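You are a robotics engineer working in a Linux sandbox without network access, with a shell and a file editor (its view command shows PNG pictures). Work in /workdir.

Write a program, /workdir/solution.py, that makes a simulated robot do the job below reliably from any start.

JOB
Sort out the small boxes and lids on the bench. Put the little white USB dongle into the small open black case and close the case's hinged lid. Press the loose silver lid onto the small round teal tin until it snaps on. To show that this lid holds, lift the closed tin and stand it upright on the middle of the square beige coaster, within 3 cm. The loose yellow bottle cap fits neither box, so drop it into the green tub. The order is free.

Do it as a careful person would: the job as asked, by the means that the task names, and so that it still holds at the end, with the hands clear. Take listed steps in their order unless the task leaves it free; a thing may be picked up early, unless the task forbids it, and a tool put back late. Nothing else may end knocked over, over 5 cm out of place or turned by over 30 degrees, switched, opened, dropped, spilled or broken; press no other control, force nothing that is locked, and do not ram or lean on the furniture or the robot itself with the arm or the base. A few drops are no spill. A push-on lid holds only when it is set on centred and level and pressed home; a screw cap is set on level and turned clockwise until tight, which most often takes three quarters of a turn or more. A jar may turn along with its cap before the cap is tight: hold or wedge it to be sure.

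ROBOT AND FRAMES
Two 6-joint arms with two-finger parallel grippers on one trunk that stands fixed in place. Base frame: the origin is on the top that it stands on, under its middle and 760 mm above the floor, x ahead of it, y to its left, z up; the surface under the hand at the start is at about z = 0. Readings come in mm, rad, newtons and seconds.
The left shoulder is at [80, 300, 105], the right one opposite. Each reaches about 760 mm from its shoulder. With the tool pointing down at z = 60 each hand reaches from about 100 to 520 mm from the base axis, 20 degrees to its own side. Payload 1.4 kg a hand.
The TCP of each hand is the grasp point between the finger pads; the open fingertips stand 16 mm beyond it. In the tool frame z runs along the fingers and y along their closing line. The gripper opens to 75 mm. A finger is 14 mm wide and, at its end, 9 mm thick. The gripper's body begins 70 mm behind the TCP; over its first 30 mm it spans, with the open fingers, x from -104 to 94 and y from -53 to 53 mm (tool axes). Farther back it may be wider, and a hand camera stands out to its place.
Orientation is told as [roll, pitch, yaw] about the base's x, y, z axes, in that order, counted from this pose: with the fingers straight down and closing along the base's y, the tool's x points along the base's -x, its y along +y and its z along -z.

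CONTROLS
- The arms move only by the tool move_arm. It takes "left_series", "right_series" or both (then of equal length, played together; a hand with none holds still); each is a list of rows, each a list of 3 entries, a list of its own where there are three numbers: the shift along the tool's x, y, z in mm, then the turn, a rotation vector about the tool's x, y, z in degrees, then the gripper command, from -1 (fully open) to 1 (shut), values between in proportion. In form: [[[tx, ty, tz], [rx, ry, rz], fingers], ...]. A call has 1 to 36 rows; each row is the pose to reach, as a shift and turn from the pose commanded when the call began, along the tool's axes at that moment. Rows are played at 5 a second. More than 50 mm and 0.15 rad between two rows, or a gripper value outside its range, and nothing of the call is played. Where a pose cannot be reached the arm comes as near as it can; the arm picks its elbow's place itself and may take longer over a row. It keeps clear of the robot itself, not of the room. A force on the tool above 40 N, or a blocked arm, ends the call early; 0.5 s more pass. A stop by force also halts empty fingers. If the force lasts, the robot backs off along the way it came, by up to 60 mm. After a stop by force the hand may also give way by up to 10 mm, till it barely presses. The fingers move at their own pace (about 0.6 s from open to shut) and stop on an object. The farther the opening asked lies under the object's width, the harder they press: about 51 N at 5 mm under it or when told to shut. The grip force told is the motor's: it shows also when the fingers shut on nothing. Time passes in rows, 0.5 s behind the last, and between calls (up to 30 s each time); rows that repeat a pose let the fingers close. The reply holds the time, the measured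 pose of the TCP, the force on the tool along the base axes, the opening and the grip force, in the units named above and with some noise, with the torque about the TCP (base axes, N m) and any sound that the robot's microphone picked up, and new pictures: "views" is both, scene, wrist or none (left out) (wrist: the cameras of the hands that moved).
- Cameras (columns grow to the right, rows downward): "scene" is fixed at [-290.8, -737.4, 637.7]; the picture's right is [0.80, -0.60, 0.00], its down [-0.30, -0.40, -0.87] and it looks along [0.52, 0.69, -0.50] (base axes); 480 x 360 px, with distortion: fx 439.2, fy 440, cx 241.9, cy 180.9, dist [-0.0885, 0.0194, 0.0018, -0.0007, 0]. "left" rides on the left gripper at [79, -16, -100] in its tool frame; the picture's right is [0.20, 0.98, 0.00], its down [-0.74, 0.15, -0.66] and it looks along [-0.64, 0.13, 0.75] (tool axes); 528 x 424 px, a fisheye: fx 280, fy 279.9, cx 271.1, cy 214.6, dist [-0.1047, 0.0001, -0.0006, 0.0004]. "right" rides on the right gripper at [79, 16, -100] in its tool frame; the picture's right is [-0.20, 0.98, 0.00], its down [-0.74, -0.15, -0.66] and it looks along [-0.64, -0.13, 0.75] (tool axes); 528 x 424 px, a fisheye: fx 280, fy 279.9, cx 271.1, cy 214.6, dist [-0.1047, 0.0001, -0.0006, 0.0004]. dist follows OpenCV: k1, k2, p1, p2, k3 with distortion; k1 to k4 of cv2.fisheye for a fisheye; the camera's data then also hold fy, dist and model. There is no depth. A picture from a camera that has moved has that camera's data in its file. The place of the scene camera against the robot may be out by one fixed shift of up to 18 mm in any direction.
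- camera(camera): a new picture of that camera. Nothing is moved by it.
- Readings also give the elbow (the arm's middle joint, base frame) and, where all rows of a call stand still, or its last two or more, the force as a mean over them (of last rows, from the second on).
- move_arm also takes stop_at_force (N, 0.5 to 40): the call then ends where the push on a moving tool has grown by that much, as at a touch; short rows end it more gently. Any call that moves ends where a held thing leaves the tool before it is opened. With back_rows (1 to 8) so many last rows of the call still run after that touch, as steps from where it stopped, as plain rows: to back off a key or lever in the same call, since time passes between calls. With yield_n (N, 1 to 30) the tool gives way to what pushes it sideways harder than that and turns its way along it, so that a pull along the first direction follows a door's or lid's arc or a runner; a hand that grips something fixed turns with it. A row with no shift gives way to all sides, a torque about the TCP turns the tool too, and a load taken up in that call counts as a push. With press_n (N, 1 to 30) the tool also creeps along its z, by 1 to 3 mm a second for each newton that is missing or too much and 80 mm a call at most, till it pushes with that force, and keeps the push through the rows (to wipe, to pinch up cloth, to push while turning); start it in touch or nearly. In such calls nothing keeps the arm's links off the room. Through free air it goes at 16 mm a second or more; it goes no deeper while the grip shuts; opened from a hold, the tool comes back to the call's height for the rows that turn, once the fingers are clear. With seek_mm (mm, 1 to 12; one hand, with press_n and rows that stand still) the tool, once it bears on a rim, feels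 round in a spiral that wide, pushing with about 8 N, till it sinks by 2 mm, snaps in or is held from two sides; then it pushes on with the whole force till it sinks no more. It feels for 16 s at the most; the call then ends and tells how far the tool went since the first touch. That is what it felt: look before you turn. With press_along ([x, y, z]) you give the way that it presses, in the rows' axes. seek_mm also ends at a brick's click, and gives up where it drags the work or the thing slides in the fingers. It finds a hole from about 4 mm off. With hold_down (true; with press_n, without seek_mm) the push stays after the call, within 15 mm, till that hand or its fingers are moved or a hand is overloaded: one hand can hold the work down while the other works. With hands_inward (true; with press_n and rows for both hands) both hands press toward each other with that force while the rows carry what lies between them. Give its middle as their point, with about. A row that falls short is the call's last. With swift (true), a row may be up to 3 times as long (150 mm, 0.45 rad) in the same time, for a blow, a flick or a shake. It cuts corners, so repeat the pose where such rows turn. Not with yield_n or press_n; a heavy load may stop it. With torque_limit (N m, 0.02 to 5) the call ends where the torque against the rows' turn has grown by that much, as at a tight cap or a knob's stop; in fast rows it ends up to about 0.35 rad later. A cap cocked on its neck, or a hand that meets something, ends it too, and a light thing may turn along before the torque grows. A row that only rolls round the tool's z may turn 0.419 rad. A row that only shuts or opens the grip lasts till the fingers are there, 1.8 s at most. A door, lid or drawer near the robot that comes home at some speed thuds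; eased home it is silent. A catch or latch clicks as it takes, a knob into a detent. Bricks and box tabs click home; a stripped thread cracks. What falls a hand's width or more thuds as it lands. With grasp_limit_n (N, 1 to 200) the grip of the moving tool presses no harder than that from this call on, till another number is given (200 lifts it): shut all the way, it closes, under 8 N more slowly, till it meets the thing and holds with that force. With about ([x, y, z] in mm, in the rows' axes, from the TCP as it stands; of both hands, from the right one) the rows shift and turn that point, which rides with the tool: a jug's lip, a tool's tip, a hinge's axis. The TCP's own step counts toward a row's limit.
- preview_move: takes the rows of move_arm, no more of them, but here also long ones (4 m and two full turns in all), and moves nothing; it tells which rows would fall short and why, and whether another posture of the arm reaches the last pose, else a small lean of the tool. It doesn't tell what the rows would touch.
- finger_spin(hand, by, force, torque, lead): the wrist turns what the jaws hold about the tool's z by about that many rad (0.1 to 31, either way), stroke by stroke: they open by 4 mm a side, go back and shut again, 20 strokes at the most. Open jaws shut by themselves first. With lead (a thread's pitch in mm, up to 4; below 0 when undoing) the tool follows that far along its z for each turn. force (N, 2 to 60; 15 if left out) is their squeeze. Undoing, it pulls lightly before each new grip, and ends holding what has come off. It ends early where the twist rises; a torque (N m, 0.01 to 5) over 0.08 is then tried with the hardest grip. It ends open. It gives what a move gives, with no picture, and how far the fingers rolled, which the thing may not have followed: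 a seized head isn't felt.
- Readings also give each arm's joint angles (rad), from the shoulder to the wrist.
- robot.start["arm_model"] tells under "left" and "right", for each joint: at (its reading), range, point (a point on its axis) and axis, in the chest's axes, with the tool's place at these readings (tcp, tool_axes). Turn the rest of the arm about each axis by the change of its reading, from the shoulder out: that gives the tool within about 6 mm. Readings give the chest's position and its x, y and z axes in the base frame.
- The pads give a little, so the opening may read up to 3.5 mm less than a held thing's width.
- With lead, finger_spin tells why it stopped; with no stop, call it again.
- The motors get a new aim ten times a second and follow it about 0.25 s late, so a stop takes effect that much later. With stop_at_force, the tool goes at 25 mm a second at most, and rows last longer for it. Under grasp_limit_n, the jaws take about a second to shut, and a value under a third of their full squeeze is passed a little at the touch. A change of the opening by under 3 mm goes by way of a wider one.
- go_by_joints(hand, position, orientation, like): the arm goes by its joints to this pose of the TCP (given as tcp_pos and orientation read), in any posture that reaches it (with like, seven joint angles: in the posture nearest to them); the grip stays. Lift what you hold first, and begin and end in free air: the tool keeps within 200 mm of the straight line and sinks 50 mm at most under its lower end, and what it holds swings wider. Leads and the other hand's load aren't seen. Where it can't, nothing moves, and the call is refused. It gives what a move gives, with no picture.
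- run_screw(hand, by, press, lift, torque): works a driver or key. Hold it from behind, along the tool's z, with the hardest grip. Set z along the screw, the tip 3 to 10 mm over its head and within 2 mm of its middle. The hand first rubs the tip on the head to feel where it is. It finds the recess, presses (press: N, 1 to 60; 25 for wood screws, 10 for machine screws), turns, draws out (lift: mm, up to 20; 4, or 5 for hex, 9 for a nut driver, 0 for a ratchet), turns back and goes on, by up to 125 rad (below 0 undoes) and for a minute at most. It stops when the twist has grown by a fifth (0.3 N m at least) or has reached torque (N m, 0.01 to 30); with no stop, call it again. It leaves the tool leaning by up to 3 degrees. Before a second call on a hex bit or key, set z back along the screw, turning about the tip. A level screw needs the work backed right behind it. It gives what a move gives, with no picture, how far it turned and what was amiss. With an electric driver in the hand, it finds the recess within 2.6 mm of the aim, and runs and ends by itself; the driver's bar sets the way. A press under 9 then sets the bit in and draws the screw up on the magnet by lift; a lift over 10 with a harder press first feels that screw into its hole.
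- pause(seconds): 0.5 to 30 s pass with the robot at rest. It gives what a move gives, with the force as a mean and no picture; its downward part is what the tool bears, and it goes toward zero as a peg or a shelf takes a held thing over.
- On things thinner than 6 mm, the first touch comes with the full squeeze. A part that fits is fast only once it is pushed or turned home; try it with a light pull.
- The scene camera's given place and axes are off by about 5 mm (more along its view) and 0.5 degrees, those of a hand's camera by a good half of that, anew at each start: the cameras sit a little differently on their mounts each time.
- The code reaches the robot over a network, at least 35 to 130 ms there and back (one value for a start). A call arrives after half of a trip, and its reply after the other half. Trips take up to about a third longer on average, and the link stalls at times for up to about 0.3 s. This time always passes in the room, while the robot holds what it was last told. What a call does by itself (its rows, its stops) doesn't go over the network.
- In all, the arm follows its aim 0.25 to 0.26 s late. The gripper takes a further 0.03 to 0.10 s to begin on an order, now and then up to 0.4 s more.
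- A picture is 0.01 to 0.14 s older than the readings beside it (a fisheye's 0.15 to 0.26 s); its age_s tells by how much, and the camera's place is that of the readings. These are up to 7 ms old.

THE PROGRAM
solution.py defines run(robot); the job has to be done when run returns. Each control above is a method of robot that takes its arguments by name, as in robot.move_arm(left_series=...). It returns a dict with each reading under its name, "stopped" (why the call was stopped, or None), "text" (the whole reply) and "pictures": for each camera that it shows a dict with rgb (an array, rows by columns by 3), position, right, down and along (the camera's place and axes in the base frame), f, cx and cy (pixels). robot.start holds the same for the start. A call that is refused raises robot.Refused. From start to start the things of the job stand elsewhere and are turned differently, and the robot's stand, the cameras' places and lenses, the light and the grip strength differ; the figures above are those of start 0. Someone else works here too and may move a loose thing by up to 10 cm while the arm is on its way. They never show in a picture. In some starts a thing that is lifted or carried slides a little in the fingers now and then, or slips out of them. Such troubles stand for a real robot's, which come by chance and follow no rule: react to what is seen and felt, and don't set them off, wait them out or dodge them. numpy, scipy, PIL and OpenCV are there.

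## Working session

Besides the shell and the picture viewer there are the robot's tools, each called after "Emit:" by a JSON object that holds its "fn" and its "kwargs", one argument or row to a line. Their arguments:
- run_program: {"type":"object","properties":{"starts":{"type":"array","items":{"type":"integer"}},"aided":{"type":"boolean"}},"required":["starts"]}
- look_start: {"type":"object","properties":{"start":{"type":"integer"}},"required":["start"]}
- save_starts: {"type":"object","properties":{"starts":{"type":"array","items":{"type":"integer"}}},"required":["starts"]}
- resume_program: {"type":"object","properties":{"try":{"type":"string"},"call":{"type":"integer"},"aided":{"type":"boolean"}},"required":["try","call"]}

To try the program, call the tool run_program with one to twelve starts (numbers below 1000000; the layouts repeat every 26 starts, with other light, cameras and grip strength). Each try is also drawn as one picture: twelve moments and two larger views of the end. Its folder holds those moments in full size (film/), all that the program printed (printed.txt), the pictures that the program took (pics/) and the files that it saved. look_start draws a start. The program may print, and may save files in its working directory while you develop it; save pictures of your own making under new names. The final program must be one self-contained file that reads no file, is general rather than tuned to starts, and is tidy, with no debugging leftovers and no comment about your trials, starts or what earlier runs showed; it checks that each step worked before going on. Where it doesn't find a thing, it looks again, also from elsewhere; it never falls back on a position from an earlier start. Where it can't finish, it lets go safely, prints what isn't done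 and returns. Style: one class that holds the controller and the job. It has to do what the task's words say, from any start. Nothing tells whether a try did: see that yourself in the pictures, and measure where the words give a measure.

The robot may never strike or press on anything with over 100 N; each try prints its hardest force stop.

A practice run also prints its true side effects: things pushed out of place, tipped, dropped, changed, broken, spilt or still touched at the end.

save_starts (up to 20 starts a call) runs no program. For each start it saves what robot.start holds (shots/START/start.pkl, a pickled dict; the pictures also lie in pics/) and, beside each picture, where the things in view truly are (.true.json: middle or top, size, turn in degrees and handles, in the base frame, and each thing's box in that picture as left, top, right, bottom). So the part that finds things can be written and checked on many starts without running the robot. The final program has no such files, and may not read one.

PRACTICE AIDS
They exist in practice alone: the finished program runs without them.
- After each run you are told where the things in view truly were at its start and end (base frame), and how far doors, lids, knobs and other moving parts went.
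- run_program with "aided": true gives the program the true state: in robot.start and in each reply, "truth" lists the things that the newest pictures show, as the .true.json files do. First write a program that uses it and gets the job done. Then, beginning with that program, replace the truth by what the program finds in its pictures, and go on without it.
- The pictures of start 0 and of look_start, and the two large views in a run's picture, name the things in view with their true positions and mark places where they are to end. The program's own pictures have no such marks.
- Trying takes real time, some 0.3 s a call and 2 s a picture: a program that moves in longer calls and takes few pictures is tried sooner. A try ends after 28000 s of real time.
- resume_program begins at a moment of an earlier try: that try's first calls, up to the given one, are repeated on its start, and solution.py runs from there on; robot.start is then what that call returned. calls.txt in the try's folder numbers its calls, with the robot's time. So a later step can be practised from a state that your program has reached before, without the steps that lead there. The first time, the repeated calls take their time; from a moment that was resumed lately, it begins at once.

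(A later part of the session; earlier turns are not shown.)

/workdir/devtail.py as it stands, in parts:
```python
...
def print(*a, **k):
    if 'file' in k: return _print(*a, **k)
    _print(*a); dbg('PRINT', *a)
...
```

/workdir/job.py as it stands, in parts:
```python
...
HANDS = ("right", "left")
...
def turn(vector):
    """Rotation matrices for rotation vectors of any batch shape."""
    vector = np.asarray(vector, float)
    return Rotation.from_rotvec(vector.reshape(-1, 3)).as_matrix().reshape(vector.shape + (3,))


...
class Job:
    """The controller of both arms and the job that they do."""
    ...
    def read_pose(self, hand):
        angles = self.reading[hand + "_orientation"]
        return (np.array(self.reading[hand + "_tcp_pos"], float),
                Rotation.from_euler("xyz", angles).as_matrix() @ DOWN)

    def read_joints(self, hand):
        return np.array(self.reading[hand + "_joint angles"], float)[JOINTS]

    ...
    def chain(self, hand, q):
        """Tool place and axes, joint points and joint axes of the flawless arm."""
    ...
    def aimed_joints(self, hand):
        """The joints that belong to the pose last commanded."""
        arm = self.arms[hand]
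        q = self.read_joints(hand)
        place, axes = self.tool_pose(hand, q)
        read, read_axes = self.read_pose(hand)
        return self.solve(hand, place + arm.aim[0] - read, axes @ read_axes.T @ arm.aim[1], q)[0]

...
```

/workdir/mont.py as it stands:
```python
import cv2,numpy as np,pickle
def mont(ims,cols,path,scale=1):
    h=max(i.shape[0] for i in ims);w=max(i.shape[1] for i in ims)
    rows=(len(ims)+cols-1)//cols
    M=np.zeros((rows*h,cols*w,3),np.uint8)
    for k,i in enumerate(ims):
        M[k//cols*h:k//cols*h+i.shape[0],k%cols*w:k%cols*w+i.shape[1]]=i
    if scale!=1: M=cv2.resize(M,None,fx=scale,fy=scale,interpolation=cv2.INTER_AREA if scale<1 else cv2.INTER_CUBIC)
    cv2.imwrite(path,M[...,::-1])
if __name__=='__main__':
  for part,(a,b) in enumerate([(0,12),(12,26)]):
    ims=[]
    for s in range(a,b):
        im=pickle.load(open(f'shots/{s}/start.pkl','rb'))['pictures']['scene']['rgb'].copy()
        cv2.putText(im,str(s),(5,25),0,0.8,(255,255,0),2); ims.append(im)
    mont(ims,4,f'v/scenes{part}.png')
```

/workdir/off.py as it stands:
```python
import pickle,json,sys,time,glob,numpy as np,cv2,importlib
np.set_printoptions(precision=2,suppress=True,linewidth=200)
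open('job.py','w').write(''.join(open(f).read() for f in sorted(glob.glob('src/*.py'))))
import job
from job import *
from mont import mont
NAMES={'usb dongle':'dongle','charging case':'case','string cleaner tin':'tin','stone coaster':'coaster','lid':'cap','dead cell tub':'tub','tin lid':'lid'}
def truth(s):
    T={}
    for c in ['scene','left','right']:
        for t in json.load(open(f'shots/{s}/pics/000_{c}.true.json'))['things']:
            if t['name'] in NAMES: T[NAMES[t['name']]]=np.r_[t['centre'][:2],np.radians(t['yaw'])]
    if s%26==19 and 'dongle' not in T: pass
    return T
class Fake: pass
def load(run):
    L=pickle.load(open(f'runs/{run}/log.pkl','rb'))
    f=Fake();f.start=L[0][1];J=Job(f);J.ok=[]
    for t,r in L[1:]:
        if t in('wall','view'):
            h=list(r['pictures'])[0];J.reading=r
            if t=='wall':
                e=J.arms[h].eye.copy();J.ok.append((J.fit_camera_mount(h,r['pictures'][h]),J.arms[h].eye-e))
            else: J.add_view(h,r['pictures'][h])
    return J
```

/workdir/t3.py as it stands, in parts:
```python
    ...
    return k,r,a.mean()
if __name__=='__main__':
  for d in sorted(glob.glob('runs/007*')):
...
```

```bash
cd /workdir && cut -c1-260 runs/010_start4/debug.txt | sed -n '38,400p' | grep -v '^right_\|^chest\|^right j'
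```

```text
      * calibrate True [array([ 1.8, -0.1,  0.2,  0.4,  0.2,  2.1]), array([-1.4, -0.1,  0.5,  3.6,  1.5, -0.7])] 14.4s
      * search cap 14v () -> [ 244.9 -303.8] yaw 0 score 0.62 e 0.90 c 0.35 1.3s
      * search tub 14v () -> [ 276.1 -482.3] yaw 60 score 0.95 e 0.95 c 0.80 2.9s
      * search coaster 14v () -> [273.5   9. ] yaw 28 score 0.97 e 0.97 c 1.00 3.1s
      * search lid 14v () -> [ 343.2 -220.5] yaw 0 score 0.98 e 0.98 c 1.00 1.7s
      * search tin 14v () -> [ 202.7 -174. ] yaw 0 score 0.49 e 0.76 c 0.32 3.3s
      * search dongle 14v () -> [176.7  33. ] yaw 217 score 0.77 e 0.77 c 1.00 2.4s
      * search case 14v () -> [296.  225.4] yaw 181 score 0.78 e 0.78 c 1.00 6.2s
      * choose right yaw -0 tilt 0 merit 3.06 room 49.1 0.2s
 36 t113 r travel<approach<drop_cap n8  tcp [ 247.4 -302.4   68. ] z [0.2 0. ] F [ 0.1 -0.1  0.6] gap 75.0  {"right joints allow a turn about the tool's z of": [2.269, -2.094]}
 37 t115 r set_fingers<approach<drop_cap n5  tcp [ 246.2 -302.4   67.2] z [0. 0.] F [ 0.5 -0.1  1.1] gap 52.2  {"right joints allow a turn about the tool's z of": [2.269, -2.094]}
 38 t116 r photograph<look n2 {'views': 'wrist'} tcp [ 246.2 -302.4   67.2] z [0. 0.] F [ 0.5 -0.8  1.2] gap 52.2  {"right joints allow a turn about the tool's z of": [2.269, -2.094]}
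      * look view 14 matches 77 play [-0.02, 0.03, -0.0, -0.05, -0.05, -0.01] 3.1s
      * search cap 1v (8,) -> [ 243.2 -302.4] yaw 0 score 0.90 e 0.90 c 1.00 0.0s
 39 t119 r slide<settle<grasp n6  tcp [ 244.8 -301.8   40.7] z [0.1 0.1] F [ 0.3 -0.2  1.4] gap 52.2  {"right joints allow a turn about the tool's z of": [2.269, -2.094]}
 40 t121 r slide<settle<grasp n5  tcp [ 244.2 -301.8   18.2] z [-0.1  0.1] F [-1.8 -0.4 -0.1] gap 52.2  {"right joints allow a turn about the tool's z of": [2.269, -2.094]}
 41 t122 r settle<grasp<drop_cap<run n2  tcp [ 244.2 -301.8   18.2] z [-0.1  0.1] F [-1.4  0.   0. ] gap 52.2  {"right joints allow a turn about the tool's z of": [2.269, -2.094]}
 42 t123 r settle<grasp<drop_cap<run n2  tcp [ 245.1 -302.4   18.4] z [-0.1  0.1] F [-2.4  0.2 -0.8] gap 52.2  {"right joints allow a turn about the tool's z of": [2.269, -2.094]}
 43 t124 r set_fingers<grasp<drop_cap n5  tcp [ 246.2 -302.2   18.5] z [ 0.1 -0.2] F [ 1.7 -0.3  0.8] gap 30.0  {"right joints allow a turn about the tool's z of": [2.269, -2.094]}
 44 t126 r slide<grasp<drop_cap n6  tcp [ 245.1 -302.1   46.8] z [ 0.  -0.2] F [ 0.1 -0.2 -2.3] gap 30.0  {"right joints allow a turn about the tool's z of": [2.269, -2.094]}
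      * choose right yaw -30 tilt 0 merit 2.56 room 8.2 0.2s
 45 t130 r travel<approach<put_into n13  tcp [ 277.6 -483.2  108.2] z [ 0.  -0.1] F [ 1.9 -1.2  0.7] gap 30.0  {"right joints allow a turn about the tool's z of": [2.269, -1.92]}
 46 t131 r photograph<look n2 {'views': 'wrist'} tcp [ 277.6 -483.2  108.2] z [ 0.  -0.1] F [ 1.7 -1.2  0.4] gap 30.0  {"right joints allow a turn about the tool's z of": [2.269, -1.92]}
      * look view 15 matches 64 play [-0.02, 0.05, 0.06, 0.01, -0.05, 0.01] 3.2s
      * search tub 1v (8,) -> [ 275.6 -482.1] yaw 59 score 0.76 e 0.76 c 0.64 0.1s
 47 t134 r slide<settle<put_into n4  tcp [ 277.4 -483.2  108.1] z [ 0.  -0.1] F [ 1.5 -1.  -0.1] gap 30.0  {"right joints allow a turn about the tool's z of": [2.269, -1.92]}
 48 t136 r slide<put_into<drop_cap n10  tcp [ 275.1 -482.3   35.8] z [-0. -0.] F [ 0.9 -0.6  4.6] gap 30.0  {"right joints allow a turn about the tool's z of": [2.269, -1.92]}
 49 t139 r set_fingers<put_into<drop_cap n5  tcp [ 275.3 -482.5   36. ] z [ 0.  -0.1] F [0.  0.6 0.6] gap 46.0  {"right joints allow a turn about the tool's z of": [2.269, -1.92]}
 50 t141 r slide<put_into<drop_cap n10  tcp [ 277.7 -483.6  107.2] z [ 0.1 -0.1] F [-0.9 -0.2 -1.4] gap 46.0  {"right joints allow a turn about the tool's z of": [2.269, -1.92]}
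 51 t142 r photograph<look n2 {'views': 'wrist'} tcp [ 277.7 -483.6  107.2] z [ 0.1 -0.1] F [-0.4  0.1 -1.5] gap 46.0  {"right joints allow a turn about the tool's z of": [2.269, -1.92]}
      * look view 16 matches 113 play [-0.0, 0.05, 0.06, 0.01, -0.02, 0.01] 3.3s
      * choose left yaw 37 tilt -12 merit 1.94 room 7.6 0.0s
 52 t146 r travel<park<approach n7  tcp [ 268.2 -375.2  159.1] z [ 0.4 -0.1] F [ 3.2 -1.   0.7] gap 46.0  {"right joints allow a turn about the tool's z of": [2.269, -2.094]}
 53 t149 l travel<approach<stow_dongle n15  tcp [176.3  31.2  69.2] z [9.3 7. ] F [ 0.  -0.5  2.1] gap 75.1  {"left joints allow a turn about the tool's z of": [4.014, -0.175]}
 54 t151 l set_fingers<approach<stow_dongle n5  tcp [176.2  31.5  68.7] z [9.3 7. ] F [ 0.1 -0.1  1.5] gap 35.9  {"left joints allow a turn about the tool's z of": [4.014, -0.175]}
 55 t152 l photograph<look n2 {'views': 'wrist'} tcp [176.2  31.5  68.7] z [9.3 7. ] F [ 0.1 -0.1  0.2] gap 35.9  {"left joints allow a turn about the tool's z of": [4.014, -0.175]}
      * look view 17 matches 155 play [0.1, 0.02, 0.01, 0.15, 0.15, -0.13] 3.4s
      * search dongle 1v (8,) -> [176.2  33.3] yaw 215 score 0.89 e 0.89 c 1.00 0.1s
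 56 t155 l slide<settle<grasp n6  tcp [175.8  33.2  41.9] z [9.3 7.2] F [-1.4  1.   1. ] gap 35.9  {"left joints allow a turn about the tool's z of": [4.014, -0.175]}
 57 t156 l settle<grasp<stow_dongle<run n2  tcp [176.4  32.8  40.2] z [9.5 7. ] F [ 0.8 -1.8  0.4] gap 35.9  {"left joints allow a turn about the tool's z of": [4.014, -0.175]}
 58 t158 l slide<settle<grasp n5  tcp [175.4  34.4  18.7] z [9.5 7. ] F [-0.7 -1.   1. ] gap 35.9  {"left joints allow a turn about the tool's z of": [4.014, -0.175]}
 59 t159 l settle<grasp<stow_dongle<run n2  tcp [176.5  32.5  17.7] z [9.3 7.3] F [-0.8  3.  -0.9] gap 35.9  {"left joints allow a turn about the tool's z of": [4.014, -0.175]}
 60 t160 l settle<grasp<stow_dongle<run n2  tcp [176.3  33.1  18. ] z [9.3 7.3] F [ 0.5 -1.7  0.4] gap 35.9  {"left joints allow a turn about the tool's z of": [4.014, -0.175]}
 61 t162 l set_fingers<grasp<stow_dongle n5  tcp [175.6  33.   17.6] z [9.3 7.3] F [ 1.2 -1.  -0.4] gap 12.7  {"left joints allow a turn about the tool's z of": [4.014, -0.175]}
 62 t163 l slide<grasp<stow_dongle n6  tcp [175.8  33.1  47.6] z [9.3 7.3] F [ 0.4 -0.2 -1. ] gap 12.7  {"left joints allow a turn about the tool's z of": [4.014, -0.175]}
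      * choose left yaw 90 tilt -12 merit 2.15 room 9.3 0.2s
 63 t166 l travel<approach<put_into n19  tcp [231.   79.8 125.8] z [7.4 9.3] F [-0.4  0.9 -0.6] gap 0.1 stopped in row 9 (left hand): the held thing left the tool; the commanded pose is now the measured one {"left joints allow a turn about the tool's z of": [4
PRINT stow_dongle the dongle slipped out of the fingers
      * choose left yaw -15 tilt 0 merit 3.05 room 56.4 0.9s
 64 t171 l travel<approach<close_case n14  tcp [297.1 155.2 120.2] z [0.1 0.5] F [ 0.1 -1.5  0.1] gap 0.1  {"left joints allow a turn about the tool's z of": [2.443, -1.745]}
 65 t172 l photograph<look n2 {'views': 'wrist'} tcp [297.1 155.2 120.2] z [0.1 0.5] F [ 0.1 -0.5  0.7] gap 0.1  {"left joints allow a turn about the tool's z of": [2.443, -1.745]}
      * look view 18 matches 214 play [0.11, 0.02, 0.03, -0.03, 0.05, 0.02] 4.7s
      * search coaster 1v (8,) -> [273.4  10. ] yaw 27 score 0.97 e 0.97 c 1.00 0.1s
      * search case 1v (8,) -> [296.3 223. ] yaw 180 score 0.85 e 0.85 c 1.00 0.2s
 66 t176 l slide<close_case<run n7  tcp [297.1 153.1  82.9] z [0.  0.4] F [-0.2  0.8  0.7] gap 0.1  {"left joints allow a turn about the tool's z of": [2.443, -1.745]}
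 67 t181 l slide<close_case<run n22  tcp [297.  234.5  66.5] z [-0.4  0.1] F [ 1.5 -0.6 -0.4] gap 0.1  {"left joints allow a turn about the tool's z of": [2.094, -2.094]}
 68 t182 l close_case<run<run n2 {'views': 'both'} tcp [297.  234.5  66.5] z [-0.4  0.1] F [ 1.9 -0.8  0. ] gap 0.1  {"left joints allow a turn about the tool's z of": [2.094, -2.094]}
 69 t184 l slide<close_case<run n9 {'stop_at_force': 6} tcp [296.8 234.1  57.1] z [-0.1  0. ] F [-0.3 -0.8  2.1] gap 0.1 stopped in row 7 (left hand): the force on the tool changed by as much as was asked; the commanded pose now lies on the row's line, as far 
PRINT press stopped in row 7 (left hand): the force on the tool changed by as much as was asked; the commanded pose now lies on the row's line, as far along as the tool got [294.8 234.6  47.1]
 70 t186 l slide<close_case<run n8  tcp [299.6 234.8 113.6] z [-0.2  0. ] F [ 0.4 -0.5 -0.8] gap 0.1  {"left joints allow a turn about the tool's z of": [2.094, -2.094]}
 71 t187 l photograph<look n2 {'views': 'wrist'} tcp [299.6 234.8 113.6] z [-0.2  0. ] F [ 0.4 -0.2 -1.3] gap 0.1  {"left joints allow a turn about the tool's z of": [2.094, -2.094]}
      * look view 19 matches 183 play [0.12, 0.07, -0.04, -0.13, -0.06, 0.02] 3.7s
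      * choose right yaw 75 tilt 0 merit 2.94 room 28.2 0.0s
 72 t191 l travel<park<approach n9  tcp [267.1 376.7 158.7] z [0.2 0.1] F [2.  0.7 1.3] gap 0.1  {"left joints allow a turn about the tool's z of": [2.094, -2.094]}
 73 t196 r travel<approach<cap_tin n19  tcp [ 345.5 -218.3   67.7] z [ 0.2 -0.1] F [-0.1  0.4  2.1] gap 46.0  {"right joints allow a turn about the tool's z of": [3.142, -1.047]}
 74 t198 r set_fingers<approach<cap_tin n5  tcp [ 345.  -218.5   67.3] z [ 0.1 -0.2] F [ 0.1 -0.5  0.9] gap 68.1  {"right joints allow a turn about the tool's z of": [3.142, -1.047]}
 75 t199 r photograph<look n2 {'views': 'wrist'} tcp [ 345.  -218.5   67.3] z [ 0.1 -0.2] F [ 0.7 -0.4  0.3] gap 68.1  {"right joints allow a turn about the tool's z of": [3.142, -1.047]}
      * look view 20 matches 97 play [0.09, 0.02, 0.01, -0.02, -0.05, -0.05] 3.0s
      * search lid 1v (8,) -> [ 343.5 -220.6] yaw 0 score 0.98 e 0.98 c 1.00 0.0s
 76 t201 r slide<settle<grasp n6  tcp [ 344.  -218.3   39.5] z [ 0.  -0.2] F [-0.6 -0.4  1.5] gap 68.1  {"right joints allow a turn about the tool's z of": [3.142, -1.047]}
 77 t203 r slide<settle<grasp n5  tcp [ 345.5 -217.7   18.6] z [ 0.1 -0.2] F [-0.3  0.9  1.2] gap 68.1  {"right joints allow a turn about the tool's z of": [3.142, -1.047]}
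 78 t204 r settle<grasp<cap_tin<run n2  tcp [ 343.1 -218.8   16.1] z [-0.1 -0.2] F [ 4.3  1.2 -0.7] gap 68.1  {"right joints allow a turn about the tool's z of": [3.142, -1.047]}
 79 t205 r settle<grasp<cap_tin<run n2  tcp [ 344.  -218.4   17.3] z [ 0.2 -0.1] F [ 1.1 -0.2 -0.8] gap 68.1  {"right joints allow a turn about the tool's z of": [3.142, -1.047]}
 80 t207 r set_fingers<grasp<cap_tin n5  tcp [ 344.1 -218.4   17.6] z [0.1 0. ] F [ 0.2 -0.1  0. ] gap 47.2  {"right joints allow a turn about the tool's z of": [3.142, -1.047]}
 81 t209 r slide<grasp<cap_tin n6  tcp [ 345.4 -217.8   45.6] z [0.2 0. ] F [ 0.3  0.7 -2.4] gap 47.2  {"right joints allow a turn about the tool's z of": [3.142, -1.047]}
      * choose right yaw 30 tilt 0 merit 3.00 room 56.1 0.1s
 82 t212 r travel<approach<cap_tin n12  tcp [ 205.2 -170.9  123.1] z [0.4 0.1] F [2.1 0.7 1. ] gap 47.2  {"right joints allow a turn about the tool's z of": [2.094, -2.269]}
 83 t213 r photograph<look n2 {'views': 'wrist'} tcp [ 205.2 -170.9  123.1] z [0.4 0.1] F [1.6 0.5 1.1] gap 47.2  {"right joints allow a turn about the tool's z of": [2.094, -2.269]}
      * look view 21 matches 228 play [-0.06, 0.01, -0.02, -0.03, 0.06, 0.04] 4.6s
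      * search tin 1v (8,) -> [ 199.9 -172.9] yaw 0 score 0.30 e 0.42 c 0.36 0.0s
      * search tin 1v (130,) -> [ 199.8 -173.5] yaw 0 score 0.29 e 0.38 c 0.38 0.1s
 84 t217 r slide<settle<cap_tin n6  tcp [ 203.  -172.4   98.8] z [ 0.2 -0. ] F [1.6 0.1 1.1] gap 47.2  {"right joints allow a turn about the tool's z of": [2.094, -2.269]}
 85 t218 r settle<cap_tin<run<run n2  tcp [ 203.1 -171.1   99.6] z [0.3 0. ] F [ 0.3 -1.2 -0.9] gap 47.2  {"right joints allow a turn about the tool's z of": [2.094, -2.269]}
 86 t219 r settle<cap_tin<run<run n2  tcp [ 202.1 -171.4   99.9] z [0.3 0. ] F [ 1.2  0.1 -1. ] gap 47.2  {"right joints allow a turn about the tool's z of": [2.094, -2.269]}
 87 t220 r settle<cap_tin<run<run n2  tcp [ 202.1 -171.4   99.9] z [0.3 0. ] F [ 0.7  0.6 -0.5] gap 47.2  {"right joints allow a turn about the tool's z of": [2.094, -2.269]}
 88 t221 r settle<cap_tin<run<run n2  tcp [ 201.5 -171.4  100.2] z [0.  0.2] F [ 0.6 -0.3 -0.2] gap 47.2  {"right joints allow a turn about the tool's z of": [2.094, -2.269]}
 89 t222 r settle<cap_tin<run<run n2  tcp [ 201.4 -171.5  100.8] z [-0.1  0. ] F [-0.6 -0.6 -0.7] gap 47.2  {"right joints allow a turn about the tool's z of": [2.094, -2.269]}
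 90 t223 r settle<cap_tin<run<run n2  tcp [ 201.5 -171.6  100.8] z [-0.1  0. ] F [0.5 0.4 0.3] gap 47.2  {"right joints allow a turn about the tool's z of": [2.094, -2.269]}
 91 t224 r photograph<look n2 {'views': 'wrist'} tcp [ 201.  -171.9  100.7] z [-0.1  0. ] F [2.  1.3 0.2] gap 47.2  {"right joints allow a turn about the tool's z of": [2.094, -2.269]}
      * look view 22 matches 281 play [0.13, 0.03, -0.05, -0.03, 0.07, 0.0] 4.6s
 92 t228 r slide<cap_tin<run n10 {'stop_at_force': 6} tcp [ 201.2 -171.8   94.7] z [ 0.2 -0.1] F [0.5 0.9 1.7] gap 47.2 stopped in row 6 (right hand): the force on the tool changed by as much as was asked; the commanded pose now lies on the row's line, as far 
PRINT lower stopped in row 6 (right hand): the force on the tool changed by as much as was asked; the commanded pose now lies on the row's line, as far along as the tool got [-0.5 -0.  77.4]
 93 t229 r photograph<look n2 {'views': 'wrist'} tcp [ 201.5 -172.1   95.2] z [ 0.2 -0.1] F [-2.  -1.8 -0.3] gap 47.2  {"right joints allow a turn about the tool's z of": [2.094, -2.269]}
      * look view 23 matches 383 play [0.06, 0.06, -0.01, 0.02, 0.02, -0.01] 4.5s
 94 t233 r cap_tin<run<run n10 {'press_n': 10} tcp [ 201.2 -172.2   93.6] z [ 0.1 -0.3] F [ 0.5  0.  11.5] gap 47.2  {"right joints allow a turn about the tool's z of": [2.094, -2.269]}
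PRINT press 10 [-0.6 -0.5 76.3] _grasp_force: 55.4
 95 t236 r cap_tin<run<run n10 {'press_n': 20} tcp [ 199.5 -174.1   90.9] z [-0.2 -0.5] F [ 1.2  2.  16.1] gap 47.3  {"right joints allow a turn about the tool's z of": [2.094, -2.269]}
PRINT press 20 [-2.4 -2.5 73.6] _grasp_force: 55.7
 96 t239 r cap_tin<run<run n10 {'press_n': 30} tcp [ 196.1 -176.5   85.5] z [-0.9 -1. ] F [ 1.8  1.9 28.1] gap 47.4  {"right joints allow a turn about the tool's z of": [2.094, -2.269]}
PRINT press 30 [-6.  -5.  68.2] _grasp_force: 55.6
 97 t240 r photograph<look n2 {'views': 'wrist'} tcp [ 195.1 -176.9   85.2] z [-1.2 -1.1] F [ 1.4  1.6 28.1] gap 47.4  {"right joints allow a turn about the tool's z of": [2.094, -2.269]}
      * look view 24 matches 419 play [0.05, -0.56, -0.52, 0.18, 0.06, -0.04] 5.0s
 98 t245 r set_fingers<cap_tin<run n5  tcp [ 196.6 -175.9   91.2] z [-0.5 -0.5] F [-0.1  0.5  0.6] gap 68.3  {"right joints allow a turn about the tool's z of": [2.094, -2.269]}
 99 t247 r slide<cap_tin<run n7  tcp [ 207.4 -167.3  118.8] z [1.4 1. ] F [-0.2 -1.  -1.4] gap 68.3  {"right joints allow a turn about the tool's z of": [2.094, -2.269]}
100 t248 r photograph<look n2 {'views': 'wrist'} tcp [ 207.4 -167.3  118.8] z [1.4 1. ] F [ 0.   0.3 -0.5] gap 68.3  {"right joints allow a turn about the tool's z of": [2.094, -2.269]}
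      * look view 25 matches 532 play [0.06, 0.05, 0.07, -0.04, 0.02, -0.0] 5.4s
      * choose right yaw 30 tilt 0 merit 3.00 room 54.9 0.0s
101 t252 r travel<cap_tin<run n4  tcp [ 207.5 -166.7  119.4] z [1.4 1. ] F [ 0.6  0.  -2.3] gap 68.3  {"right joints allow a turn about the tool's z of": [2.094, -2.269]}
102 t254 r slide<settle<grasp n6  tcp [ 207.6 -167.3   92. ] z [1.2 0.9] F [1.5 1.1 1.2] gap 68.3  {"right joints allow a turn about the tool's z of": [2.094, -2.269]}
103 t255 r settle<grasp<cap_tin<run n2  tcp [ 202.5 -170.4   97. ] z [0.3 0.1] F [-0.5  0.1 -0.6] gap 68.3  {"right joints allow a turn about the tool's z of": [2.094, -2.269]}
104 t256 r settle<grasp<cap_tin<run n2  tcp [ 201.8 -171.6   99.5] z [0.4 0.2] F [-0.5  0.  -2. ] gap 68.3  {"right joints allow a turn about the tool's z of": [2.094, -2.269]}
105 t258 r slide<settle<grasp n6  tcp [ 208.8 -166.8   69.8] z [1.1 0.7] F [-0.8 -0.2 -0.7] gap 68.3  {"right joints allow a turn about the tool's z of": [2.094, -2.269]}
106 t259 r settle<grasp<cap_tin<run n2  tcp [ 203.  -170.2   74.7] z [0.7 0.4] F [ 0.7  0.2 -1. ] gap 68.3  {"right joints allow a turn about the tool's z of": [2.094, -2.269]}
107 t260 r settle<grasp<cap_tin<run n2  tcp [ 201.3 -171.9   77.4] z [ 0.1 -0.1] F [-2.2 -0.8 -0.9] gap 68.3  {"right joints allow a turn about the tool's z of": [2.094, -2.269]}
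108 t262 r set_fingers<grasp<cap_tin n5  tcp [ 201.4 -172.4   77.8] z [0.2 0. ] F [0.3 0.3 1.4] gap 46.0  {"right joints allow a turn about the tool's z of": [2.094, -2.269]}
109 t263 r slide<grasp<cap_tin n6  tcp [ 208.2 -166.9   99.1] z [1.4 1. ] F [ 0.7  0.2 -1.4] gap 46.0  {"right joints allow a turn about the tool's z of": [2.094, -2.269]}
110 t264 r photograph<look n2 {'views': 'wrist'} tcp [ 208.2 -166.9   99.1] z [1.4 1. ] F [-0.6 -0.5 -2.2] gap 46.0  {"right joints allow a turn about the tool's z of": [2.094, -2.269]}
      * look view 26 matches 527 play [0.07, 0.07, 0.04, -0.02, 0.02, -0.01] 4.8s
      * choose right yaw -15 tilt 0 merit 2.89 room 60.4 0.0s
111 t270 r travel<approach<cap_tin n12  tcp [280.8  12.2 107.2] z [1.3 0.8] F [1.9 1.9 0.4] gap 46.0  {"right joints allow a turn about the tool's z of": [0.873, -3.316]}
112 t271 r photograph<look n2 {'views': 'wrist'} tcp [280.8  12.2 107.2] z [1.3 0.8] F [ 1.8  2.5 -0.3] gap 46.0  {"right joints allow a turn about the tool's z of": [0.873, -3.316]}
      * look view 27 matches 90 play [-0.07, -0.03, 0.01, 0.09, 0.05, 0.01] 3.3s
      * search coaster 1v (8,) -> [272.9   9.8] yaw 27 score 0.72 e 0.72 c 0.75 0.1s
113 t274 r slide<settle<cap_tin n5  tcp [281.   13.   89.2] z [1.2 0.6] F [2.4 2.5 1.6] gap 46.0  {"right joints allow a turn about the tool's z of": [0.873, -3.316]}
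114 t275 r settle<cap_tin<run<run n2  tcp [274.8  11.3  93.2] z [0.6 0.2] F [-3.3 -2.3 -2.1] gap 46.0  {"right joints allow a turn about the tool's z of": [0.873, -3.316]}
115 t276 r settle<cap_tin<run<run n2  tcp [274.5  10.4  94.6] z [0.1 0.3] F [-1.  -0.8 -1.4] gap 46.0  {"right joints allow a turn about the tool's z of": [0.873, -3.316]}
116 t277 r settle<cap_tin<run<run n2  tcp [274.6  10.5  94.6] z [0.1 0.3] F [-0.2 -0.8 -0.9] gap 46.0  {"right joints allow a turn about the tool's z of": [0.873, -3.316]}
117 t278 r settle<cap_tin<run<run n2  tcp [274.2  10.1  96.9] z [-0.   0.2] F [-3.  -3.2 -2. ] gap 46.0  {"right joints allow a turn about the tool's z of": [0.873, -3.316]}
118 t279 r settle<cap_tin<run<run n2  tcp [273.8   9.6  95.7] z [-0.1  0. ] F [ 0.5 -0.1  0.9] gap 46.0  {"right joints allow a turn about the tool's z of": [0.873, -3.316]}
119 t280 r settle<cap_tin<run<run n2  tcp [273.6   9.4  93.8] z [-0.3 -0.2] F [-0.3 -1.6 -0.6] gap 46.0  {"right joints allow a turn about the tool's z of": [0.873, -3.316]}
120 t282 r slide<cap_tin<run n11 {'stop_at_force': 6} tcp [280.4  14.8  83.2] z [1.2 0.7] F [-0.1  0.6 -0.1] gap 46.0  {"right joints allow a turn about the tool's z of": [0.873, -3.316]}
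PRINT set None [7.4 6.4 5.8]
121 t284 r set_fingers<cap_tin<run n5  tcp [279.9  14.7  81.2] z [1.1 0.9] F [2.7 3.1 0.4] gap 70.0  {"right joints allow a turn about the tool's z of": [0.873, -3.316]}
122 t286 r slide<cap_tin<run n8  tcp [280.3  14.5 131.3] z [1.1 0.8] F [-0.3  0.3  0. ] gap 70.0  {"right joints allow a turn about the tool's z of": [0.873, -3.316]}
123 t287 r photograph<look n2 {'views': 'wrist'} tcp [280.5  14.8 131.8] z [1.2 0.9] F [ 0.1  0.2 -0.7] gap 70.0  {"right joints allow a turn about the tool's z of": [0.873, -3.316]}
      * look view 28 matches 160 play [-0.01, 0.04, 0.03, 0.07, 0.0, 0.06] 3.4s
124 t292 r travel<park<run n14  tcp [ 269.8 -370.1  149.5] z [1.3 0.6] F [ 1.8  0.1 -0.2] gap 70.0  {"right joints allow a turn about the tool's z of": [2.269, -2.094]}
```

View /workdir/runs/010_start4/film.png

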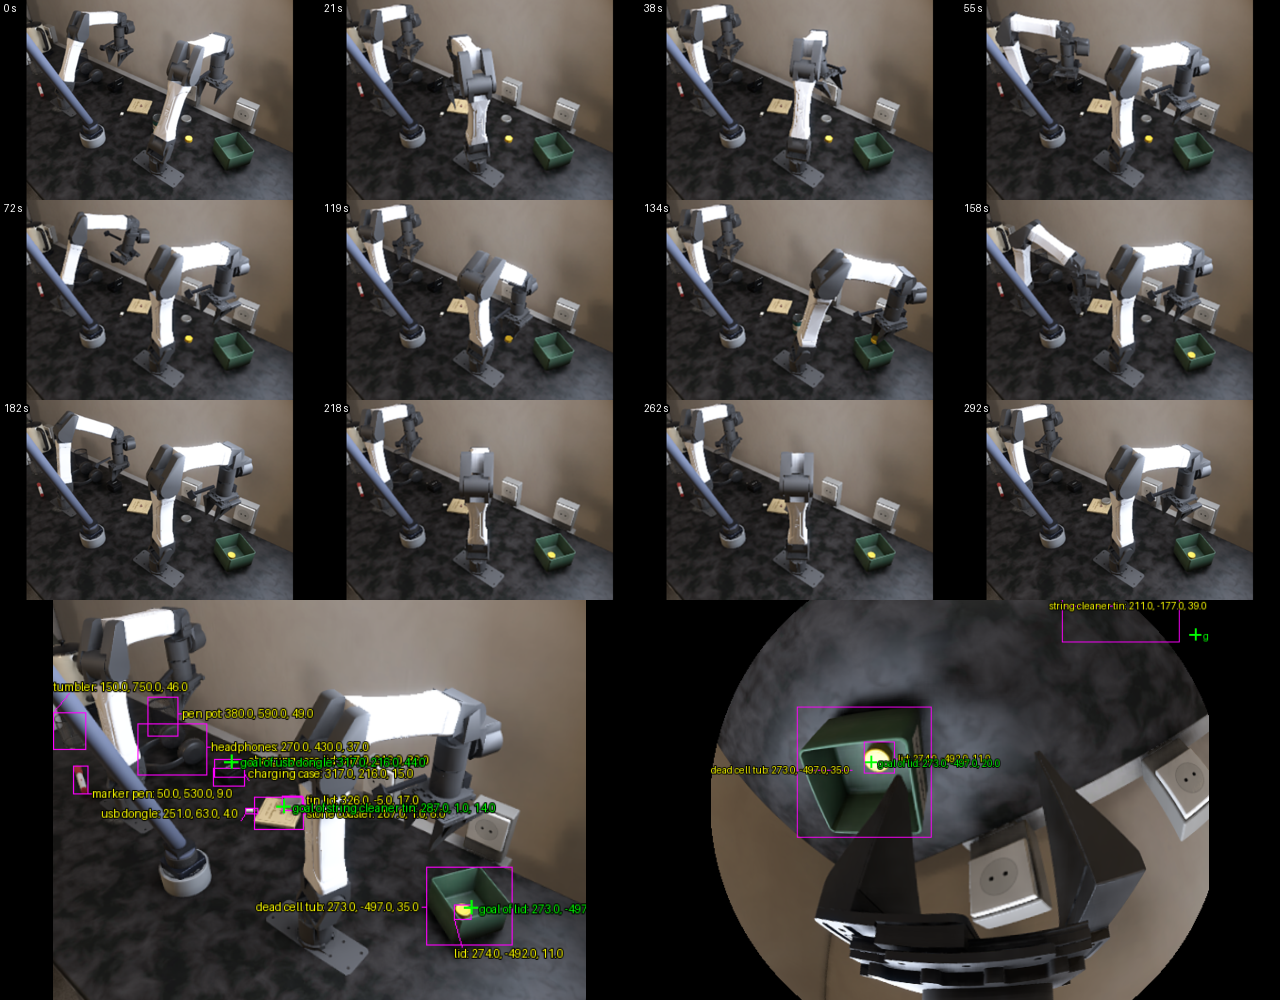

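```bash
cd /workdir && cat > sv.py <<'E'
"""python sv.py RUN i j k ... : show views of a run"""
from off import *
def state(run):
    d,log=pickle.load(open(glob.glob(f'runs/{run}*/state.pkl')[0],'rb'));J=Job.__new__(Job);J.__dict__.update(d)
    for v in J.views: v.tones=v.tones.astype(np.float32);v.clear=v.clear.astype(np.float32);v.bare=v.bare.astype(np.float32)
    J.log=log
    return J
def img(v,gam=.7): return (255*(v.lens['rgb']/255.)**gam).astype(np.uint8)
if __name__=='__main__':
    J=state(sys.argv[1]);ims=[]
    crop=sys.argv[2]=='c'
    for i in sys.argv[2+crop:]:
        im=img(J.views[int(i)]).copy()
        if crop: im=cv2.resize(im[20:300,130:410],None,fx=1.7,fy=1.7,interpolation=cv2.INTER_CUBIC)
        cv2.putText(im,i+' #%d'%J.views[int(i)].call,(5,20),0,.6,(255,255,0));ims.append(im)
    mont(ims,4 if len(ims)>6 else 3,'v/a.png',1 if crop or len(ims)<=6 else .85)
E
python sv.py 010_start4 c 21 22 23 24 25 26 15 16
```

```text
(no output)
```

View /workdir/v/a.png

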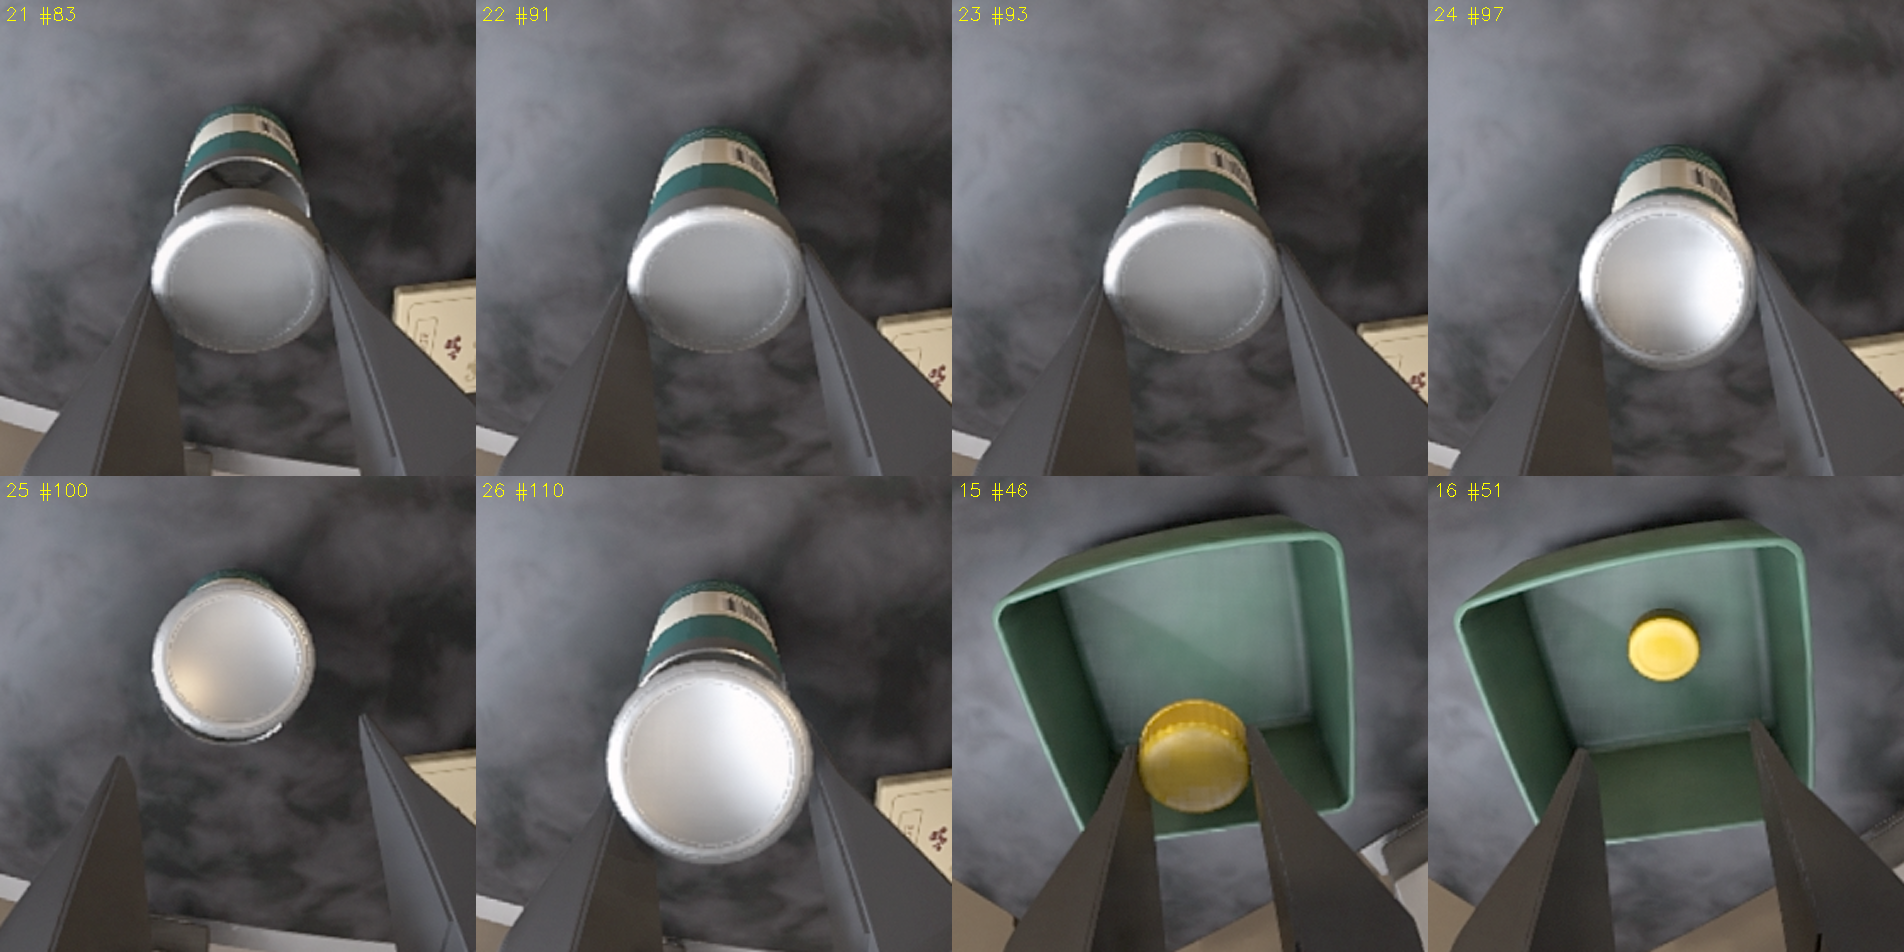

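```bash
cd /workdir && cat > t6.py <<'E'
from sv import *
J=state(sys.argv[1])
aim={h:None for h in HANDS};rows=[]
st=pickle.load(open('shots/4/start.pkl','rb'));J.reading=st
aim={h:J.read_pose(h) for h in HANDS};ok={h:True for h in HANDS}
for n,(nm,k,r) in enumerate(J.log):
    h='left' if 'left_series' in k else 'right';row=k[h+'_series'][-1];p,R=aim[h];J.reading=r
    aim[h]=(p+R@row[0],R@turn(np.radians(row[1])))
    if r['stopped'] or 'press_n' in k: ok[h]=False
    if not ok[h]: continue
    J.arms[h].aim=aim[h];q=J.read_joints(h);dq=J.aimed_joints(h)-q
    tcp,_,P,A=J.chain(h,q);F=np.array(r[h+'_wrist_force']);T=np.array(r[h+'_ft_torque'])
    tau=np.cross(A,tcp-P)@F/1000+A@T
    rows.append(np.r_[dq,tau])
    if n>34 and n<60: print(n+1,h,np.degrees(dq),tau)
rows=np.array(rows)
for j in range(6):
    a,b=np.polyfit(rows[:,j],rows[:,6+j],1);print(j,'K',a,'off',b,'corr',np.corrcoef(rows[:,j],rows[:,6+j])[0,1],'dq sd',np.degrees(rows[:,j].std()),np.degrees(np.percentile(rows[:,j],[5,50,95])))
print(J.log[95][2]['text'])
E
python t6.py 010_start4
```

```text
36 right [-0.33  0.11 -0.11  0.18 -0.07 -0.41] [-0.01 -0.08 -0.12  0.03  0.02 -0.01]
37 right [-0.25  0.08 -0.22  0.21  0.05 -0.33] [ 0.01 -0.2  -0.36 -0.06 -0.01 -0.02]
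38 right [-0.2   0.09 -0.28  0.25  0.05 -0.28] [-0.17 -0.15 -0.33 -0.01  0.09 -0.01]
39 right [-0.11  0.19  0.   -0.26  0.11  0.03] [-0.01 -0.22 -0.33  0.03  0.02 -0.03]
40 right [-0.01  0.12 -0.1  -0.1   0.11  0.02] [-0.1   0.18  0.65  0.43  0.09 -0.01]
41 right [-0.01  0.23 -0.19 -0.16  0.21  0.05] [ 0.03  0.17  0.54  0.39 -0.01 -0.04]
42 right [ 0.15  0.13 -0.09 -0.2   0.3   0.06] [ 0.02  0.36  1.01  0.56 -0.02  0.01]
43 right [-0.09  0.05  0.06 -0.14  0.01 -0.01] [-0.02 -0.21 -0.67 -0.31  0.01 -0.03]
44 right [-0.18 -0.09 -0.21  0.35 -0.18 -0.15] [-0.08  0.36  0.4  -0.14  0.03  0.03]
45 right [ 0.02  0.04 -0.12  0.15  0.02 -0.32] [ 0.08 -0.19 -0.72 -0.52 -0.    0.03]
46 right [ 0.03  0.06 -0.14  0.16  0.02 -0.31] [ 0.07 -0.14 -0.65 -0.52 -0.02 -0.01]
47 right [ 0.01 -0.03 -0.08  0.11  0.06 -0.34] [ 0.08  0.01 -0.46 -0.46 -0.02 -0.01]
48 right [ 0.1   0.52 -0.15 -0.37  0.06 -0.25] [ 0.05 -1.5  -1.45 -0.27  0.08 -0.  ]
49 right [ 0.1   0.65 -0.18 -0.35  0.02 -0.36] [ 0.15 -0.25 -0.11  0.   -0.04  0.  ]
50 right [ 0.07  0.01 -0.3   0.41 -0.04 -0.11] [-0.26  0.34  0.4   0.04  0.12  0.01]
51 right [ 0.07 -0.02 -0.24  0.38 -0.04 -0.1 ] [-0.07  0.36  0.37 -0.01  0.04  0.01]
52 right [-0.14  0.03 -0.22  0.56  0.07  0.11] [ 0.09  0.02 -0.86 -0.79 -0.09 -0.02]
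53 left [ 0.03 -0.08  0.69 -0.48  0.28  0.12] [ 0.04 -0.62 -0.68 -0.14 -0.07  0.04]
54 left [ 0.01 -0.11  0.63 -0.51  0.31  0.08] [-0.03 -0.42 -0.41 -0.03 -0.03  0.02]
55 left [ 0.01 -0.11  0.63 -0.51  0.31  0.08] [ 0.   -0.06 -0.09 -0.03 -0.03 -0.01]
56 left [ 0.15 -0.07  0.34 -0.48  0.17  0.15] [ 0.29 -0.2   0.22  0.36 -0.19 -0.06]
57 left [ 0.14 -0.12  0.3  -0.33  0.19  0.2 ] [-0.04 -0.21 -0.71 -0.47  0.    0.09]
58 left [-0.    0.45 -0.28 -0.    0.03 -0.04] [ 0.33 -0.3  -0.42 -0.13 -0.17  0.  ]
59 left [ 0.12 -0.02  0.26 -0.29  0.19 -0.01] [-0.16  0.49  1.25  0.74  0.08 -0.08]
60 left [ 0.19 -0.28  0.58 -0.51  0.32  0.07] [ 0.05 -0.26 -0.7  -0.44 -0.05  0.07]
0 K 10.25697172647141 off -0.011649139939676633 corr 0.16823986343193356 dq sd 0.13420672920173218 [-0.25 -0.    0.15]
1 K -13.634067555177976 off -0.08281731544942987 corr -0.14804866159354987 dq sd 0.18356719942972058 [-0.34 -0.03  0.21]
2 K -2.187635347965066 off -0.15257764254053896 corr -0.01819540863517819 dq sd 0.28342903816065634 [-0.41 -0.    0.56]
3 K -4.860194468622227 off -0.0667742859283002 corr -0.08969754208414092 dq sd 0.4118117824088929 [-0.51  0.04  0.82]
4 K -6.850943160502301 off 0.0010486051018995639 corr -0.29824293861075735 dq sd 0.2386776007902294 [-0.44  0.02  0.32]
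5 K -3.6284643861665122 off 0.00311159547789964 corr -0.39815434337536143 dq sd 0.29562025288711274 [-0.61 -0.02  0.34]
t: 238.6
left_tcp_pos: [291.3, 374.0, 160.7]
left_orientation: [-0.024, -0.084, 0.339]
left_wrist_force: [-0.5, 0.3, -0.6]
left_mean force: [0.16, 0.01, -0.15]
left_ft_torque: [0.0, 0.0, -0.02]
left_finger_gap: 0.1
left_grasp_force: 43.2
left_joint angles: [-0.326, -0.012, 0.0, 1.686, 1.384, 1.548, 0.01]
left_elbow: [77.7, 305.9, 372.6]
right_tcp_pos: [203.2, -180.6, 86.2]
right_orientation: [0.007, 0.019, 0.531]
right_wrist_force: [1.8, 1.9, 28.1]
right_mean force: [2.26, 1.77, 26.81]
right_ft_torque: [-0.06, -0.13, -0.06]
right_finger_gap: 47.4
right_grasp_force: 55.6
right_joint angles: [0.656, -0.131, 0.0, 2.105, 1.185, 1.562, 0.127]
right_elbow: [51.0, -308.6, 367.3]
right joints allow a turn about the tool's z of: [2.094, -2.269]
chest position: [-0.1, 0.1, 105.0]
chest axes: [[1.0, 0.0, 0.0002], [0.0, 1.0, -0.0002], [-0.0002, 0.0002, 1.0]]
```

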